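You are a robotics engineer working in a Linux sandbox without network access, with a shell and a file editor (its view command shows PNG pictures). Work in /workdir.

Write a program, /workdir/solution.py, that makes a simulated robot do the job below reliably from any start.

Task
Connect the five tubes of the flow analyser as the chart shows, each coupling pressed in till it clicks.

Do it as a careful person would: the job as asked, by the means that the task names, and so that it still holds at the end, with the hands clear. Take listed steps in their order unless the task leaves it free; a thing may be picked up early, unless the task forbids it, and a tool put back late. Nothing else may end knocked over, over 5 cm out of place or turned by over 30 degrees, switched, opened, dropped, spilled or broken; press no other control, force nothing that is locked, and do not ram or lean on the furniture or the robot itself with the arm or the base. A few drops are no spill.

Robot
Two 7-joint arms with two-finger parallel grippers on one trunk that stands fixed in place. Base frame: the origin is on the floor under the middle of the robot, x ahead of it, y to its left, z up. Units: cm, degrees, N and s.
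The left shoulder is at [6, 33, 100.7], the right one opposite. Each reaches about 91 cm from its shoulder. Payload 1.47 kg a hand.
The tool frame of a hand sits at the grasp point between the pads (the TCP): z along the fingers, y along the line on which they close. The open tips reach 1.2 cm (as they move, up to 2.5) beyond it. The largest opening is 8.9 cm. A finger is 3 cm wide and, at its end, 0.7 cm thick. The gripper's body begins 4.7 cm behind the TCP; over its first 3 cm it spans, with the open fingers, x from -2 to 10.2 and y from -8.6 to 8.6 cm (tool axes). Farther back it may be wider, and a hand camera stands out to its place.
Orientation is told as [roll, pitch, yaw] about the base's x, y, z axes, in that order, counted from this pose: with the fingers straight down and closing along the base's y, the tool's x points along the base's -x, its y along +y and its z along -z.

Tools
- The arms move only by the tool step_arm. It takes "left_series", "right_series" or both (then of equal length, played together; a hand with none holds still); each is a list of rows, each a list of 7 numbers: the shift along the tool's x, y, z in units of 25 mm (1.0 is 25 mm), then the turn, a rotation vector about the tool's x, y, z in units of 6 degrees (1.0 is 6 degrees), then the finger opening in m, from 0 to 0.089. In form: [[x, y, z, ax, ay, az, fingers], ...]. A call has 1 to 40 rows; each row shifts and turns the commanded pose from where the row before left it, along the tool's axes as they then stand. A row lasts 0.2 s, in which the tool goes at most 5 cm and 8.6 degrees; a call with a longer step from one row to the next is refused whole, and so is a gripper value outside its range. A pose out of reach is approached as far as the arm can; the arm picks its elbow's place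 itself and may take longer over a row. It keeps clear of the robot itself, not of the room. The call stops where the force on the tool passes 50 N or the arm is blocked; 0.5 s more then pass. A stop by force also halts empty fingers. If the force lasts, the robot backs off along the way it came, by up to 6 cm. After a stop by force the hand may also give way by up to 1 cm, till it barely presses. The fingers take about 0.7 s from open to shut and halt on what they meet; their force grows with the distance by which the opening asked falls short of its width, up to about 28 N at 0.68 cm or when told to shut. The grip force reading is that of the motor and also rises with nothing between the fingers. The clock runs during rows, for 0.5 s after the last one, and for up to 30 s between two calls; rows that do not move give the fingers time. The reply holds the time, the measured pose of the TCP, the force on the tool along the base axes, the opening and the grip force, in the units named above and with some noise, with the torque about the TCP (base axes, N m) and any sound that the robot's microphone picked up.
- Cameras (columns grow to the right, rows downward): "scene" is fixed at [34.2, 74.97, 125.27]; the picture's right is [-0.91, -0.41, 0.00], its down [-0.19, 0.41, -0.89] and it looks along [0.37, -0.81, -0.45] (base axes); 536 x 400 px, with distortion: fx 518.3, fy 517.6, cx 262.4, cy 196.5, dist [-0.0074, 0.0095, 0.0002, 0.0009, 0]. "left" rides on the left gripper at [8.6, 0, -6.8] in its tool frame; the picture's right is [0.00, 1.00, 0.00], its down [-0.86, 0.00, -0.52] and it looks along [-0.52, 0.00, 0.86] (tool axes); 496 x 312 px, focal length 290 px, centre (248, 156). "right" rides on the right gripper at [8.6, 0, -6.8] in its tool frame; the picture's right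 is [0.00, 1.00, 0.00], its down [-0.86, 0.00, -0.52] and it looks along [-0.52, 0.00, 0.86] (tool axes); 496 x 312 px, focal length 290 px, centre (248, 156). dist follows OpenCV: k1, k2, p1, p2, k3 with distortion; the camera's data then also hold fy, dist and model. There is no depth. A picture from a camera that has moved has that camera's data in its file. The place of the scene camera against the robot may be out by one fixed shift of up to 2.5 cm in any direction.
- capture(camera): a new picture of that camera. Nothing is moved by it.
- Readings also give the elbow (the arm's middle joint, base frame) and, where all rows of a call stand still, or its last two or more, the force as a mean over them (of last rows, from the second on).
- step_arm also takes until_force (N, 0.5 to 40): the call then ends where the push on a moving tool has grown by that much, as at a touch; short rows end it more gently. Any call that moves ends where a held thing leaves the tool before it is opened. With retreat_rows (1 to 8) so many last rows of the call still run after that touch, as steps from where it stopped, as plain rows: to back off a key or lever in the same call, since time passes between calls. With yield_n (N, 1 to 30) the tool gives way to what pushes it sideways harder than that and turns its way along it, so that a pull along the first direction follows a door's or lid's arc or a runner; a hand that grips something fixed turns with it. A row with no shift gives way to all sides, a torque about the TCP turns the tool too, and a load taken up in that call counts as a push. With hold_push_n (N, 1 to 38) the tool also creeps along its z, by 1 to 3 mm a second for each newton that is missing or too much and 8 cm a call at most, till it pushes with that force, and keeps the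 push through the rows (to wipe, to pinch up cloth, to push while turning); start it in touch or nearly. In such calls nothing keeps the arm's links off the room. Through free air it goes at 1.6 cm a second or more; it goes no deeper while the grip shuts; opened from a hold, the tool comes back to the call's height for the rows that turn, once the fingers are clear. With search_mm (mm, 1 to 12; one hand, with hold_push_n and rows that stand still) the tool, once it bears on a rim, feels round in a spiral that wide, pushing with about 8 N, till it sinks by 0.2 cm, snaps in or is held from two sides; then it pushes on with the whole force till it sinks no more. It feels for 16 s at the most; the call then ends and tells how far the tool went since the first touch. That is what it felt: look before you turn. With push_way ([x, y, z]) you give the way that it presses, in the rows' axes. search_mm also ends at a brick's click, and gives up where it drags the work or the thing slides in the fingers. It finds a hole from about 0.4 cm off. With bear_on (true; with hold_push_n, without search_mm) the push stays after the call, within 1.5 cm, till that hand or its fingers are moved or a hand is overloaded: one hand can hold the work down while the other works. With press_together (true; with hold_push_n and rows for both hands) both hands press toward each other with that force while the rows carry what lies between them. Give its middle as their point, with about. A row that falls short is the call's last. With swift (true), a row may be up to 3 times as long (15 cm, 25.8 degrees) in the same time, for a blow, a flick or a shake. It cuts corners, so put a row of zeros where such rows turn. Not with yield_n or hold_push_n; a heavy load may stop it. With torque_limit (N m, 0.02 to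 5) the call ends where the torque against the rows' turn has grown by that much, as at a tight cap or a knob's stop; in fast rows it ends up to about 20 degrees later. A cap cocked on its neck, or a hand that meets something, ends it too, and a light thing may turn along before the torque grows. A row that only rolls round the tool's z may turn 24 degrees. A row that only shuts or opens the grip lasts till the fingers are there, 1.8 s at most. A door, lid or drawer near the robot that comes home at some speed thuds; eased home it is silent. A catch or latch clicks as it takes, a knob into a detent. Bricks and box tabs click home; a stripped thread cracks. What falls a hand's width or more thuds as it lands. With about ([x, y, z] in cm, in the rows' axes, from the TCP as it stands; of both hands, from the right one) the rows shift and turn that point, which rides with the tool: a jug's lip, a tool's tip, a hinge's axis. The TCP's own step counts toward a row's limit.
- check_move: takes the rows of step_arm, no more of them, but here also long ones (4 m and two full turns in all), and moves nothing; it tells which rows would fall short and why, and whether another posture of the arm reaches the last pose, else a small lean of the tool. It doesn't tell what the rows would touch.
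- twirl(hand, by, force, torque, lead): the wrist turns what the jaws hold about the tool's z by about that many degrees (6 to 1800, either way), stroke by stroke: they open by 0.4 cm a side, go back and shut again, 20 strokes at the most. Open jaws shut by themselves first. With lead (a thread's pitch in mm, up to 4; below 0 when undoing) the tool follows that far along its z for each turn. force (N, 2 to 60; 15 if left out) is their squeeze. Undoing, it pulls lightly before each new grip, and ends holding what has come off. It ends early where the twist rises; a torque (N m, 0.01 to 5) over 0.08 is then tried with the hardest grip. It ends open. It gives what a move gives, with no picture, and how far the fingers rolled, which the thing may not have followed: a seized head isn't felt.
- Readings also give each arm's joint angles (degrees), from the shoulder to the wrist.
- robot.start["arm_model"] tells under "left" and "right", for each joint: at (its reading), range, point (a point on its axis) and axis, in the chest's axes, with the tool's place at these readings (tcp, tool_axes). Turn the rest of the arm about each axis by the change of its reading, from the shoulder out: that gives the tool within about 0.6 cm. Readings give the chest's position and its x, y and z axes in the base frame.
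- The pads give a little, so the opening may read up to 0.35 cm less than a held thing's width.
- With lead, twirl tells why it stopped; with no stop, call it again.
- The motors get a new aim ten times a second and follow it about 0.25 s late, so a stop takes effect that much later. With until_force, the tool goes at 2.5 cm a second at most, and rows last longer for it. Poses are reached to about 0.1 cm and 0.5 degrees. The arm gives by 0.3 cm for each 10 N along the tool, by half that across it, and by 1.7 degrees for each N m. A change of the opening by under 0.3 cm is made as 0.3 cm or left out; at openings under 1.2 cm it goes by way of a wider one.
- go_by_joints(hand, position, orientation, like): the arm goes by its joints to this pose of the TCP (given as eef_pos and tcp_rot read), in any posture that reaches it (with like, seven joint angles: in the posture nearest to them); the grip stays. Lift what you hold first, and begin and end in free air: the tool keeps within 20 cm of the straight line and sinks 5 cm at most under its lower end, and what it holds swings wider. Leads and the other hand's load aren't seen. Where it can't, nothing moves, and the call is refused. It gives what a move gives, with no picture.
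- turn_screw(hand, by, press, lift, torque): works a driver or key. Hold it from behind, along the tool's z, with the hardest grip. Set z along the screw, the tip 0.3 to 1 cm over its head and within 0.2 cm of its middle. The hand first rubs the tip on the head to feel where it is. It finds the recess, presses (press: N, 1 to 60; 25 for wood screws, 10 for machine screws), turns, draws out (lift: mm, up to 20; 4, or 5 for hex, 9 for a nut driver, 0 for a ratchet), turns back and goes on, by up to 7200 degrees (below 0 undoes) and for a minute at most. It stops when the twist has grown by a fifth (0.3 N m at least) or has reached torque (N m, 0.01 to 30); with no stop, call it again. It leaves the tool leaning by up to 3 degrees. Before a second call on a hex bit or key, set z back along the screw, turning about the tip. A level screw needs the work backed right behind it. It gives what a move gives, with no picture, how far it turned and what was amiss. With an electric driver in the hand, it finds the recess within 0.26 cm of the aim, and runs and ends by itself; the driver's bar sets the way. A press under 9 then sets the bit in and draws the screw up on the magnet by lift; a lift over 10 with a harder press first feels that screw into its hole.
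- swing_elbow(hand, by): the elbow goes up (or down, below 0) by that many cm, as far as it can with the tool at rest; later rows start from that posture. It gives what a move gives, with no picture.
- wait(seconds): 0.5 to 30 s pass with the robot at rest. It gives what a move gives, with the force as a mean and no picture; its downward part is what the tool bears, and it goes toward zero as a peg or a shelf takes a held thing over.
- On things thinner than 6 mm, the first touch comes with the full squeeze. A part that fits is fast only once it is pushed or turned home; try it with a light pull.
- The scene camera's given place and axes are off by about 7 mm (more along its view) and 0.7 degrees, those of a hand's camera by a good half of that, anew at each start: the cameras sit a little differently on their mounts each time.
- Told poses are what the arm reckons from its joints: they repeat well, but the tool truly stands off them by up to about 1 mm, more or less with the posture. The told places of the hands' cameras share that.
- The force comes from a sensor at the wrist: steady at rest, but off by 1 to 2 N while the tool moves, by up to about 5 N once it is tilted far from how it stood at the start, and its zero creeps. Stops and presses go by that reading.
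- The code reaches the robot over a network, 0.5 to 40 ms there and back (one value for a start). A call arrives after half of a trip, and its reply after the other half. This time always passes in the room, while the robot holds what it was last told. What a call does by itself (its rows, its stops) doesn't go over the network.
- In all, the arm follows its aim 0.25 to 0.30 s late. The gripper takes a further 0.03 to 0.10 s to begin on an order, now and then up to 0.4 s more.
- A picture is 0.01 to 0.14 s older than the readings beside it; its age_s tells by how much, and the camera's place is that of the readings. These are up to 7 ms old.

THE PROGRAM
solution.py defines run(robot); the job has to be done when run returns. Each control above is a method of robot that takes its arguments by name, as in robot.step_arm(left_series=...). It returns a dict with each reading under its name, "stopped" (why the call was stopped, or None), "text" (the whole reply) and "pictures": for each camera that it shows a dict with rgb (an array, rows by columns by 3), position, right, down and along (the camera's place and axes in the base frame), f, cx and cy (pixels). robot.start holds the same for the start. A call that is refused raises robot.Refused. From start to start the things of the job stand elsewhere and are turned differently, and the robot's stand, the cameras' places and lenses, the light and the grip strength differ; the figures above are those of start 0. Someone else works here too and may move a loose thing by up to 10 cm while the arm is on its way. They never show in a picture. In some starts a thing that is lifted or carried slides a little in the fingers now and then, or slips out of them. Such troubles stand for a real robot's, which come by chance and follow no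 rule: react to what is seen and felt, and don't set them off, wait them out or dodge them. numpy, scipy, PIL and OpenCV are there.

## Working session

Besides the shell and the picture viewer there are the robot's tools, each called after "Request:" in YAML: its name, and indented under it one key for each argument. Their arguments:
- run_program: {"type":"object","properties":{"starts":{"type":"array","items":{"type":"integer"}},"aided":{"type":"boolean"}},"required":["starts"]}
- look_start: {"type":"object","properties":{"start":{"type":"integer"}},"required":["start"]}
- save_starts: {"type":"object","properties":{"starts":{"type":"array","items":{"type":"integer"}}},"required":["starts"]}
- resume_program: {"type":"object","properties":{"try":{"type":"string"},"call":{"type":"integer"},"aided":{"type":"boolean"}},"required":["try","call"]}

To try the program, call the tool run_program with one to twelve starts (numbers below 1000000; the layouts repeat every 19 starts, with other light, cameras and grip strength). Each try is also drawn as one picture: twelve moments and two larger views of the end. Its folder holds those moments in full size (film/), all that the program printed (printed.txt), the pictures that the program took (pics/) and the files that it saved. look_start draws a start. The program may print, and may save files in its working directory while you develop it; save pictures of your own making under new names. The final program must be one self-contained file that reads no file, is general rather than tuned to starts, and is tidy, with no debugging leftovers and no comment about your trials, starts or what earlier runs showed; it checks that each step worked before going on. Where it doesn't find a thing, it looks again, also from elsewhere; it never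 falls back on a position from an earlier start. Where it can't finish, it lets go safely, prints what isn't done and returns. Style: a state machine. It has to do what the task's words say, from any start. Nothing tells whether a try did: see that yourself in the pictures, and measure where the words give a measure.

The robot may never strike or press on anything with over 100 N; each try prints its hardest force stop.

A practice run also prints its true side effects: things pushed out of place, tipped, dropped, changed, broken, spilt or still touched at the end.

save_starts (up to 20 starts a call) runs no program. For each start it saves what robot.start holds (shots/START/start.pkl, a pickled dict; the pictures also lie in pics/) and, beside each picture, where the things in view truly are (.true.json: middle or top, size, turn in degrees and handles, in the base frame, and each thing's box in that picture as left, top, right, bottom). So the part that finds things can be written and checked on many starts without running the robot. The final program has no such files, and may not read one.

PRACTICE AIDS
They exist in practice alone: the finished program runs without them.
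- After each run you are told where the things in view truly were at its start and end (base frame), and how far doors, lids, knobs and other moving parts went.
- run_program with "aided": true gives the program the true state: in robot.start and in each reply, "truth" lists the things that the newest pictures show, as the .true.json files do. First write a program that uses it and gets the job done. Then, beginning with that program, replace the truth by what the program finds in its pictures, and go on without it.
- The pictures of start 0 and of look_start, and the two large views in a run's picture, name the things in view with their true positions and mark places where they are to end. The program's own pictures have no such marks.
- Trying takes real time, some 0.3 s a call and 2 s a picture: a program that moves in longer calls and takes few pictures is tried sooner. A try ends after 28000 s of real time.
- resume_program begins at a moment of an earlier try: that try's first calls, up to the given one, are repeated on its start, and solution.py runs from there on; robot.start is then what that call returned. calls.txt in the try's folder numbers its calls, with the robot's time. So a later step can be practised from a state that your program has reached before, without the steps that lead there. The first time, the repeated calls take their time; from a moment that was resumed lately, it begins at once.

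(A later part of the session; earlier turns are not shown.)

View /workdir/v/a.png

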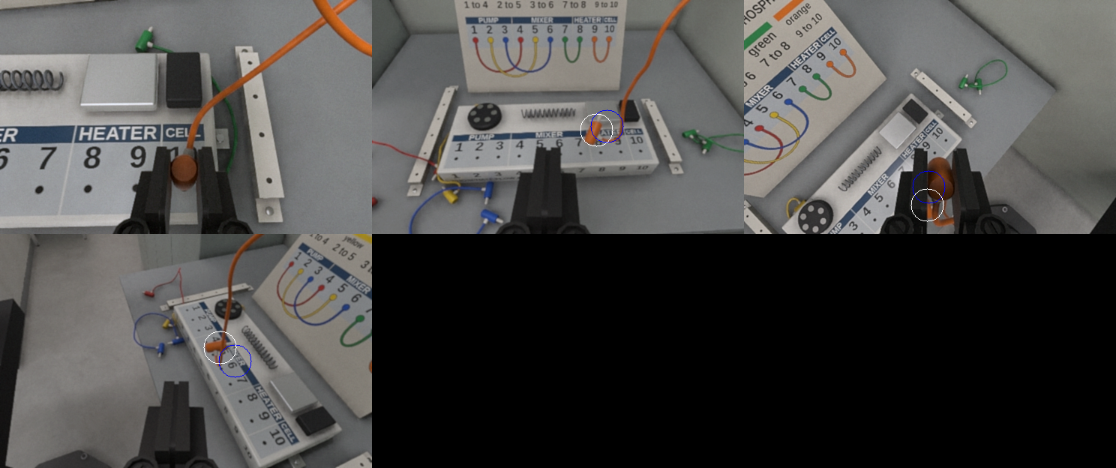

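```bash
cd /workdir && ls && wc -l src/* && cat src/60_job.py | sed -n 1,420p
```

```text
base.py
calls.py
dbg.sh
dev.py
ed.py
fake.py
fake_all.txt
hs.py
lg.py
lint.py
mk.py
mkcases.py
off.py
old
pic.py
pics
runs
shots
show.py
solution.py
src
start0
t_a.py
t_any.py
t_cal.py
t_cam.py
t_camoff.py
t_carry.py
t_carry2.py
t_col.py
t_cov.py
t_cross.py
t_drift.py
t_ease.py
t_elbow.py
t_f.py
t_find.py
t_fit.py
t_g.py
t_gap.py
t_gj.py
t_hand.py
t_hand2.py
t_hang.py
t_hit.py
t_loop.py
t_meas.py
t_meas2.py
t_mov.py
t_null.py
t_o.py
t_off.py
t_opt.py
t_or2.py
t_ori.py
t_pinch.py
t_pred.py
t_press.py
t_reach.py
t_rider.py
t_seat.py
t_slip.py
t_take.py
t_tr.py
t_why.py
t_wind.py
t_x.py
t_zoom.py
tools.py
v
x_press.py
x_survey.py
    65 src/00_head.py
   105 src/10_math.py
   188 src/20_arm.py
   271 src/30_rig.py
   127 src/40_view.py
   172 src/45_analyser.py
   221 src/50_tubes.py
   296 src/55_couplings.py
   883 src/60_job.py
  2328 total


# ---------------------------------------------------------------- the job

class Job:
    """The state machine. Each state is a method that does one step, checks it, and gives the next state."""

    # Eyes and targets on the analyser's left side, measured from the middle of its ports.
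    SURVEY = [((2, 10, 39), (5, 18, -5)), ((14, 20, 34), (9, 22, -5)),
              ((8, 36, 34), (7, 25, -5)), ((-7, 27, 35), (1, 23, -5))]
    FRONT_SURVEY = [((-11, 20, 31), (-8, 18, -5)), ((-7, 6, 32), (-8, 10, -5))]
    CLOSE_LOOK = (2, 4, 27), (0, 3, 0)
    CHART_LOOK = (5, 5, 33), (26, 3, 1)
    STAND_OFF, HOVER, CLEAR_HEIGHT, SCREEN_HEIGHT, TETHER, SWEEP = 13.0, 4.0, 12.0, 46.0, 21.0, 1.1
    WIDE_GAPE, NARROW_GAPE = 4.2, 2.3
    # In fingers that slant far from its axis, a coupling turns while it is pressed in.
    SLANT_COST = (-0.45, 0.15, 0.55, 0.75, 0.85, 1.05), (0.8, 0, 0, 0.3, 4, 8)
    # The first presses are too light to click a coupling in on top of a tube.
    PUSHES = 22, 22, 22, 28, 36
    GUARD, HARD_TAKE = 7.0, 15.0
    MOST_SETBACKS, MOST_SECONDS = 16, 3000

    def __init__(self, robot):
        self.rig = Rig(robot)
        self.random = self.rig.random
        self.analyser = self.chart = self.hold = self.load = None
        self.seated, self.tubes, self.tried_points = {}, {}, []
        self.first_views, self.views, self.grips, self.rounds = [], [], [], 0
        self.coupling = self.far_end = self.lifted = self.rider = None
        self.tried_grips, self.tried_ways, self.given_up = [], [], []
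        self.spare_end, self.look_further = False, True
        self.screenings = self.presses = self.setbacks = 0

    def run(self):
        state = self.find_analyser
        while state:
            try:
                state = state()
            except (Setback, self.rig.robot.Refused, ValueError, LookupError) as setback:
                print(f"Setback: {setback}.")
                self.setbacks += 1
                state = self.recover

    # ---- what is known

    def port(self, number):
        return self.analyser.to_base(PORTS[number])

    def open_ports(self, colour):
        return [number for number in self.chart[colour] if number not in self.seated]

    def port_of(self, colour, hand):
        """The number of that port of this colour which is on the hand's side."""
        return max(self.chart[colour], key=lambda number: SIDE[hand] * PORTS[number, 1])

    def seated_middle(self, number):
        return self.port(number) + (TIP_OFFSET - SEATED_DEPTH) * UP

    def note_seated(self, number, colour):
        self.seated[number] = colour
        self.rig.room.put(f"port {number}", (-0.7, -0.7, -BODY_HALF), (0.7, 0.7, BODY_HALF), self.seated_middle(number))

    def note_open(self, number):
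        del self.seated[number], self.rig.room.boxes[f"port {number}"]

    def note_loose_things(self):
        """Tells the rig of the plugged tubes' loops and of the tube that a hand has."""
        balls = [np.zeros((0, 4))]
        balls += [np.insert(tube.points[::4], 3, 0.5, axis=1) for c, tube in self.tubes.items() if not self.open_ports(c)]
        self.rig.loops = np.vstack(balls)
        if self.hold:
            tool = self.rig.pose(self.hold.hand)
            plugged = [self.seated_middle(n) for n in self.chart[self.hold.colour] if n in self.seated]
            for end in self.hold.ends:
                known = [self.coupling[0]] if self.coupling and end is self.hold.ends[0] else plugged
                bottom, radius = (known[0], 2.5) if known else (self.hold.hanging(tool, end), 4.0)
                balls.append(string_of_balls(self.hold.joint(tool, end), bottom, radius))
        self.rig.loose = np.vstack(balls)

    def look(self, hand, eye, target, scatter=3.0):
        """A view by this hand from a place on its own side of the analyser, or None."""
        eye, target = self.analyser.to_base(np.array([eye, target]) * [1, SIDE[hand], 1])
        self.rig.shut(hand)
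        view = self.rig.look_from(hand, eye, target, scatter)
        if view is None:
            self.rig.park(OTHER[hand])
            view = self.rig.look_from(hand, eye, target, 2 * scatter)
        return view

    def look_at_port(self, number):
        """Close views of this port by the hand on its side."""
        hand, views = hand_for(number), []
        self.rig.park(OTHER[hand])
        for _ in range(3):
            views += filter(None, [self.rig.look_round(hand, self.seated_middle(number), 20, views)])
        return views

    # ---- states: looking

    def find_analyser(self):
        rig = self.rig
        rig.room.put("table", (45, -100, 0), (200, 100, 88))
        rig.fingers("left", 0)
        for y in (10, 0, 20, -8, 28):
            view = rig.look_from("left", np.array([63.0, y, 119]), np.array([67.0, y - 10, 78]))
            self.analyser = view and find_analyser(view)
            if self.analyser:
                self.analyser.furnish(rig.room)
                put_chart(rig.room, self.analyser.to_base((23, 0, 7.5)), self.analyser.turn)
                self.first_views = [view]
                return self.calibrate
        print("Not done: the analyser can't be found, so no tube is connected.")
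        return None

    def calibrate(self):
        for hand in HANDS[::-1]:
            self.first_views += filter(None, [self.look(hand, *self.CLOSE_LOOK), self.look(hand, *self.SURVEY[0])])
        self.analyser.calibrate(self.first_views)
        self.analyser.furnish(self.rig.room)
        return self.read_chart

    def read_chart(self):
        readings = []
        for attempt in range(8):
            view = self.look(HANDS[attempt % 2], *self.CHART_LOOK, scatter=2.0 + attempt)
            readings += filter(None, [view and read_chart(view)])
            if len(readings) > 1 and readings[-1][0] == readings[-2][0]:
                self.chart, middle, turn = readings[-1]
                put_chart(self.rig.room, middle, turn)
                return self.survey
        print("Not done: the chart can't be read, so no tube is connected.")
        return None

    def survey(self):
        """Looks over the whole table: traces the tubes, and sees whether the plugged couplings are still in."""
        places = self.SURVEY + self.FRONT_SURVEY * self.look_further
        views = [view for hand in HANDS for place in places if (view := self.look(hand, *place))]
        self.look_further = False
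        if self.first_views:
            self.analyser.calibrate(self.first_views + views)
            self.analyser.furnish(self.rig.room)
            self.first_views = []
        low, high = self.analyser.middle + [(-22, -52, TABLE_LEVEL + 0.1), (34, 52, 13)]
        self.tubes = {colour: Tube(views, colour, self.rig.room, low, high) for colour in COLOURS}
        self.note_loose_things()
        for number, colour in list(self.seated.items()):
            top = self.port(number) + 2.2 * UP
            if not shows_coupling(views, colour, top) and not shows_coupling(views + self.look_at_port(number), colour, top):
                self.note_open(number)
        if len(self.seated) == len(PORTS):
            return self.finish
        return self.unplug if any(len(self.open_ports(colour)) == 1 for colour in COLOURS) else self.pinch

    # ---- states: picking a tube up

    def burden(self, tube):
        """A cost for doing this tube now: high if others are in its way, low if it is in theirs."""
        cost = 0.0
        for other in self.tubes.values():
            if other is not tube and self.open_ports(other.colour):
                cost += min(12, np.interp(tube.rises_over(other), [-0.3, 0.3], [8, 1]).sum())
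                cost += 12 * any(other.distance(self.port(number)) < 1.6 for number in self.chart[tube.colour])
        u, v, _ = self.analyser.to_local(tube.course).T
        return cost - 6 * min(1, np.mean((u > -3) & (np.abs(v) < 21)) * 4)

    def pinch_options(self, tube):
        """The pinches on this tube that an arm can make: cost, hand, posture at the stand-off, pinch."""
        rig = self.rig
        clutter = np.vstack([other.balls() for other in self.tubes.values() if other is not tube])
        found = [pinch for spot in tube.spots() for pinch in pinches(spot, clutter, rig.room, rig.arms.values())]
        for pinch in found:
            pinch.cost += 3 * sum(norm(pinch.spot.point - point) < 1.5 for point in self.tried_points)
        found = sorted(found, key=lambda pinch: pinch.cost)[:500]
        if not found:
            return []
        poses = tuple(np.array(part) for part in zip(*(pinch.pose for pinch in found)))
        costs, options = np.array([pinch.cost for pinch in found]), []
        for hand in HANDS:
            arm = rig.arms[hand]
            q, index = arm.postures(*poses)
            if not len(q):
                continue
            back, made = arm.follow(q, backed(pick(poses, index), self.STAND_OFF), 2)
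            gap = np.minimum(rig.link_gap(hand, q), rig.room_gaps(hand, back[:, -1], self.NARROW_GAPE).min(axis=1))
            cost = costs[index] + 4 * np.maximum(arm.strain(q), arm.strain(back[:, -1])) + np.maximum(0, 4 - gap)
            best = [i for i in np.argsort(cost) if made[i] and gap[i] > 2 and Arm.plain(back[i, -1])][:4]
            options += [(cost[i], hand, back[i, -1], found[index[i]]) for i in best]
        return options

    def pinch(self):
        """Takes the next tube between the finger tips of one hand."""
        rig, options = self.rig, []
        tubes = [(self.burden(tube), tube) for colour, tube in self.tubes.items() if self.open_ports(colour) and len(tube.course)]
        for burden, tube in sorted(tubes, key=lambda pair: pair[0]):
            if not options or burden + 1 < min(option[0] for option in options):
                options += [(burden + cost, *rest) for cost, *rest in self.pinch_options(tube)]
        for _, hand, posture, pinch in sorted(options, key=lambda option: option[0])[:6]:
            rig.park(OTHER[hand])
            rig.fingers(hand, pinch.spot.opening)
            if rig.travel(hand, posture):
                break
        else:
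            raise Setback("no loose tube is seen where a hand can take it")
        self.tried_points.append(pinch.spot.point)
        try:
            self.close_on(hand, pinch)
        except Setback:
            rig.let_go(hand, pinch.spot.opening)
            raise
        self.hold, self.far_end = pinch.hold(hand), pinch.spot.far_end
        self.spare_end = len(self.hold.ends) > 1
        return self.lift

    def close_on(self, hand, pinch):
        rig, colour = self.rig, pinch.spot.colour
        if not rig.glide({hand: backed(pinch.pose, 6)}):
            raise Setback(f"the {hand} hand doesn't get over the {colour} tube")
        offset = pinch.offset(rig.look(hand))
        if offset is None:
            raise Setback(f"the {colour} tube is no longer where it was seen")
        pose = pinch.pose[0] + offset, pinch.pose[1]
        if not rig.glide({hand: backed(pose, 1.0)}, step=0.6, until_force=4):
            raise Setback(f"the {hand} hand met something over the {colour} tube")
        if not rig.glide({hand: backed(pose, -0.35 * pinch.shallow)}, step=0.15, until_force=2.5):
            rig.glide({hand: backed(rig.pose(hand), 0.05)})
        rig.fingers(hand, 0)
        if not 0.15 < rig.width(hand) < pinch.spot.widest:
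            raise Setback(f"the {hand} hand closed on nothing, or on more than the {colour} tube")

    def unplug(self):
        """Takes a tube that has only one end plugged by that end, and draws it out to begin anew."""
        rig = self.rig
        number, colour = next((n, c) for n, c in self.seated.items() if self.open_ports(c))
        hand, middle = hand_for(number), self.seated_middle(number)
        (_, frame), _ = oriented(self.look_at_port(number), colour, (middle, frame_from(-UP, X)))
        slants, turns = self.random.uniform(-0.45, 1.0, 120), np.pi * self.random.integers(2, size=120)
        grips = grip_pose(upright(self.port(number), -SEATED_DEPTH, np.full(120, bearing(frame[:, 0]))), slants, turns)
        rig.fingers(hand, self.NARROW_GAPE + 0.4)
        self.note_open(number)
        choice = rig.line_up(hand, grips, self.STAND_OFF, lambda q, index: self.seat_cost(hand, q) + np.abs(slants[index] - 0.4))
        self.note_seated(number, colour)
        if choice is None:
            raise Setback(f"the {hand} hand has no way to the coupling in port {number + 1}")
        pos, frame = pick(grips, choice)
        rig.glide({hand: backed((pos, frame), 6)}, until_force=self.GUARD)
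        if rig.glide({hand: (pos + self.analyser.offset(rig.look(hand)), frame)}, step=0.6, until_force=4):
            rig.fingers(hand, 0)
        if not 1.3 < rig.width(hand) < 1.65:
            rig.let_go(hand, self.NARROW_GAPE + 0.4)
            raise Setback(f"the {hand} hand doesn't get hold of the coupling in port {number + 1}")
        pos, frame = rig.pose(hand)
        coupling = middle, frame @ about(Y, -slants[choice]) @ about(UP, turns[choice])
        self.hold = Load(hand, colour, (pos, frame), coupling).hold()
        self.note_open(number)
        rig.glide({hand: (pos + 2.5 * UP, frame)}, step=0.3, until_force=30)
        self.far_end, self.spare_end = middle, False
        return self.lift

    # ---- states: letting a tube hang

    def holding_poses(self, hold, places, most_tilt=1.0):
        """Poses of the holding hand, rolled and leaning at random, that hold the tube at these places; and their rolls."""
        count, arm, (_, frame) = len(places), self.rig.arms[hold.hand], self.rig.pose(hold.hand)
        tilt = self.random.uniform(0, most_tilt, (count, 1))
        fingers = np.sin(tilt) * heading(bearing(places - arm.shoulder) + self.random.normal(0, 0.5, count)) - np.cos(tilt) * UP
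        rolls = arm.roll_sense * (self.random.uniform(arm.low[6], arm.high[6], count) - self.rig.joints(hold.hand)[0, 6])
        frames = tipping(frame[:, 2], fingers) @ frame @ about(UP, rolls)
        return (places - apply(frames, hold.point), frames), rolls

    def exchange_places(self, hold, count):
        """Places, drawn at random, from which the tube may hang between the arms."""
        height = Hold.SAG * hold.longest + self.CLEAR_HEIGHT
        return self.analyser.to_base(self.random.uniform((-9, -22, height - 6), (8, 22, height + 10), (count, 3)))

    def exposure(self, hold, tools, first=None):
        """A cost for holding the tube at these poses: low if its ends hang over the analyser, clear of the plugged tubes
        and near the port of the free hand, and don't leave the hand upward. first is where the first end hangs, if known.
        """
        places = [hold.hanging(tools, end) for end in hold.ends]
        u, v, w = np.moveaxis(self.analyser.to_local(np.array(places if first is None else [first, *places[1:]])), -1, 0)
        aim = 0.6 * PORTS[self.port_of(hold.colour, OTHER[hold.hand]), 1]
        cost = 0.1 * np.abs(u) + 0.4 * np.maximum(0, np.abs(u) - 4) + 0.5 * np.maximum(0, self.CLEAR_HEIGHT - w)
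        way, length = hold.ends[0]
        toppling = np.interp(apply(tools[1], way)[..., 2], [-0.2, 0.4, 0.75, 1], [0, 0.7, 4, 10])
        return cost.sum(axis=0) + 0.06 * np.abs(v[0] - aim) + toppling * np.interp(length, [8, 16], [0, 1])

    def check_hold(self):
        if self.rig.width(self.hold.hand) < (1.2 if self.hold.load else 0.12):
            raise Setback(f"the {self.hold.colour} tube slipped out of the {self.hold.hand} hand")

    def move_hold(self, goal, roll, hanging=True):
        """Moves the holding hand: smoothly if the tube hangs free, and else slowly, feeling for whatever holds it back."""
        hand, manner = self.hold.hand, {"step": 2.6, "eased": True} if hanging else {"until_force": self.GUARD}
        arrived = self.rig.glide({hand: goal}, {hand: roll}, **manner)
        self.check_hold()
        if not arrived:
            raise Setback(f"the {self.hold.colour} tube, or the arm that holds it, was held back")

    def lift(self):
        """Peels the tube off what it lies on."""
        rig, hold = self.rig, self.hold
        self.move_hold(backed(rig.pose(hold.hand), 4), 0.0, hanging=False)
        peak = 0.5 * (hold.place(rig.pose(hold.hand)) + self.far_end)
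        peak[2] = self.analyser.middle[2] + Hold.SAG * hold.longest + self.CLEAR_HEIGHT
        shifts = self.random.normal(0, 1, (600, 3)) * self.random.uniform(0, 12, (600, 1)) * [1, 1, 0.5]
        poses, rolls = self.holding_poses(hold, peak + shifts)
        _, cost = rig.glides(hold.hand, poses, rolls, count=10)
        cost += 0.3 * norm(shifts) + 0.6 * np.maximum(0, -shifts[:, 2]) + np.abs(rolls)
        cost += 0.6 * np.maximum(0, -3 - self.analyser.to_local(peak + shifts)[:, 0])
        if cost.min() == np.inf:
            raise Setback(f"the {hold.hand} hand can't lift the {hold.colour} tube")
        self.move_hold(pick(poses, cost.argmin()), rolls[cost.argmin()], hanging=False)
        gaps = {colour: tube.gap(self.tubes[hold.colour].course) for colour, tube in self.tubes.items() if colour != hold.colour}
        self.screenings = 0
        return self.screen if any(gap < (7 if self.open_ports(colour) else 1.5) for colour, gap in gaps.items()) else self.dangle

    def trace_lifted(self, views):
        """Traces the lifted tube in these views, and any other loose one that hangs on it: its rider."""
        low, high = self.hold.place(self.rig.pose(self.hold.hand)) + [(-16, -16, 0), (16, 16, 8)]
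        low[2] = self.analyser.middle[2] + 7
        tubes = {colour: Tube(views, colour, self.rig.room, low, high) for colour in COLOURS if self.open_ports(colour)}
        self.lifted = tubes.pop(self.hold.colour)
        self.rider = next((tube for tube in tubes.values() if len(tube.points) > 12), None)

    def screen(self):
        """Holds the tube high up beside the analyser, and looks whether it has brought another one along."""
        rig, hold, hand = self.rig, self.hold, OTHER[self.hold.hand]
        aside = np.clip(self.analyser.to_local(hold.place(rig.pose(hold.hand)))[1], -21, 21)
        if not self.convey(hold, (-1, aside, self.SCREEN_HEIGHT)) and rig.state["stopped"]:
            raise Setback(f"the {hold.colour} tube was held back")
        self.check_hold()
        self.coupling, self.screenings, place = None, self.screenings + 1, hold.place(rig.pose(hold.hand))
        self.note_loose_things()
        rig.loose = np.vstack([rig.loose, string_of_balls(place, place - (place[2] - self.analyser.middle[2]) * UP, 9)])
        rig.shut(hand)
        views = []
        for _ in range(3):
            views += filter(None, [rig.look_round(hand, place - Hold.SAG * hold.longest * UP, 31, views)])
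        self.trace_lifted([rig.look(hold.hand), *views])
        if self.rider:
            return self.part
        rig.park(hand)
        return self.dangle

    def catch_rider(self, hand):
        """Closes the free hand on a strand of the rider. Tells whether it has one."""
        rig, count = self.rig, 400
        points, dip = self.random.choice(self.rider.points, count), self.random.uniform(0.1, 0.8, (count, 1))
        ways = heading(bearing(points - rig.arms[hand].shoulder) + self.random.normal(0, 0.5, count))
        frames = frame_from(np.cos(dip) * ways - np.sin(dip) * UP, UP) @ about(UP, self.random.normal(0, 0.25, count))
        poses = points - frames[:, :, 2], frames
        shunned = np.vstack([self.lifted.points, self.lifted.body_points, self.rider.body_points])
        costs = 8 * np.maximum(0, 1.5 - finger_gap(seen_from(poses, shunned), 3.0).min(axis=1, initial=9)) - 0.1 * points[:, 2]
        costs += 0.15 * np.abs((finger_gap(seen_from(poses, self.rider.points), 3.0) < 0.3).sum(axis=1) - 12)

        def rate(q, index):
            gap = rig.gaps(hand, q)[:, :-1].min(axis=1)
            return np.where(gap > 2, costs[index] + 4 * rig.arms[hand].strain(q) + np.maximum(0, 5 - gap), np.inf)

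        rig.loose = np.vstack([rig.loops, self.lifted.balls()[::3], self.rider.balls()[::3]]) + [0, 0, 0, 1]
        rig.fingers(hand, 3.0)
        choice = rig.line_up(hand, poses, self.STAND_OFF, rate)
        if choice is not None and rig.glide({hand: pick(poses, choice)}, step=0.6, until_force=5):
            rig.fingers(hand, 0)
        return 0.15 < rig.width(hand) < 0.9

    def part(self):
        """The free hand draws the rider off the lifted tube, and lays it down on its own side."""
        rig, hold, hand = self.rig, self.hold, OTHER[self.hold.hand]
        if self.screenings > 5:
            raise Setback(f"the {self.rider.colour} tube doesn't come off the {hold.colour} one")
        if not self.catch_rider(hand):
            rig.let_go(hand, 3.0, self.STAND_OFF)
            return self.screen
        rider = Hold(hand, self.rider.colour, UP, [(X, TUBE_LENGTH - 4)])
        together = [(each, self.analyser.to_local(each.place(rig.pose(each.hand)))) for each in (rider, hold)]
        self.convey(hold, (-1, -30 * SIDE[hand], 44))
        if self.convey(rider, (1, 28 * SIDE[hand], 37)):
            self.lay_down(rider)
        else:
            for each, place in together:
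                self.convey(each, place)
        rig.empty(hand)
        self.check_hold()
        self.note_loose_things()
        rig.park(hand)
        return self.screen

    def dangling(self, hold, alone=True):
        """A move that lets the tube hang well between the arms: its postures, its goal and its roll. None if there is none."""
        poses, rolls = self.holding_poses(hold, self.exchange_places(hold, 4000), 1.15)
        rough = self.exposure(hold, poses) + 0.3 * np.abs(rolls) + 2 * poses[1][:, 2, 2]
        best = np.argsort(rough + self.rig.arms[hold.hand].awkwardness(*poses))[:500]
        way, cost = self.rig.glides(hold.hand, pick(poses, best), rolls[best], count=10, alone=alone)
        cost += rough[best] + 0.4 * np.abs(way[:, -1, 6])
        choice = best[cost.argmin()]
        return (way[cost.argmin()], pick(poses, choice), rolls[choice]) if cost.min() < np.inf else None

    def dangle(self):
        """Brings the tube, hanging, to where both hands can work on it."""
        plan = self.dangling(self.hold)
        if plan is None:
            raise Setback(f"the {self.hold.hand} hand can't bring the {self.hold.colour} tube over the analyser")
        self.move_hold(*plan[1:])
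        self.coupling, self.rounds, self.tried_grips, self.given_up = None, 0, [], []
        return self.inspect

    # ---- states: taking a hanging coupling

    def inspect(self):
        """Both hands look at the hanging coupling that is to be taken next."""
        rig, hold, hand = self.rig, self.hold, OTHER[self.hold.hand]
        self.note_loose_things()
        rig.shut(hand)
        tool, fresh = rig.pose(hold.hand), self.coupling is None
        guess = target = hold.hanging(tool, hold.ends[0]) if fresh else self.coupling[0]
        leeway = 8 + 0.45 * hold.ends[0][1]
        span, far = np.minimum(leeway, [16, 16, 22]), 25 + 0.27 * hold.ends[0][1]
        self.views, found = [], None
        for attempt, rise in enumerate((0, 7, -7, 12, 0, 0)):
```

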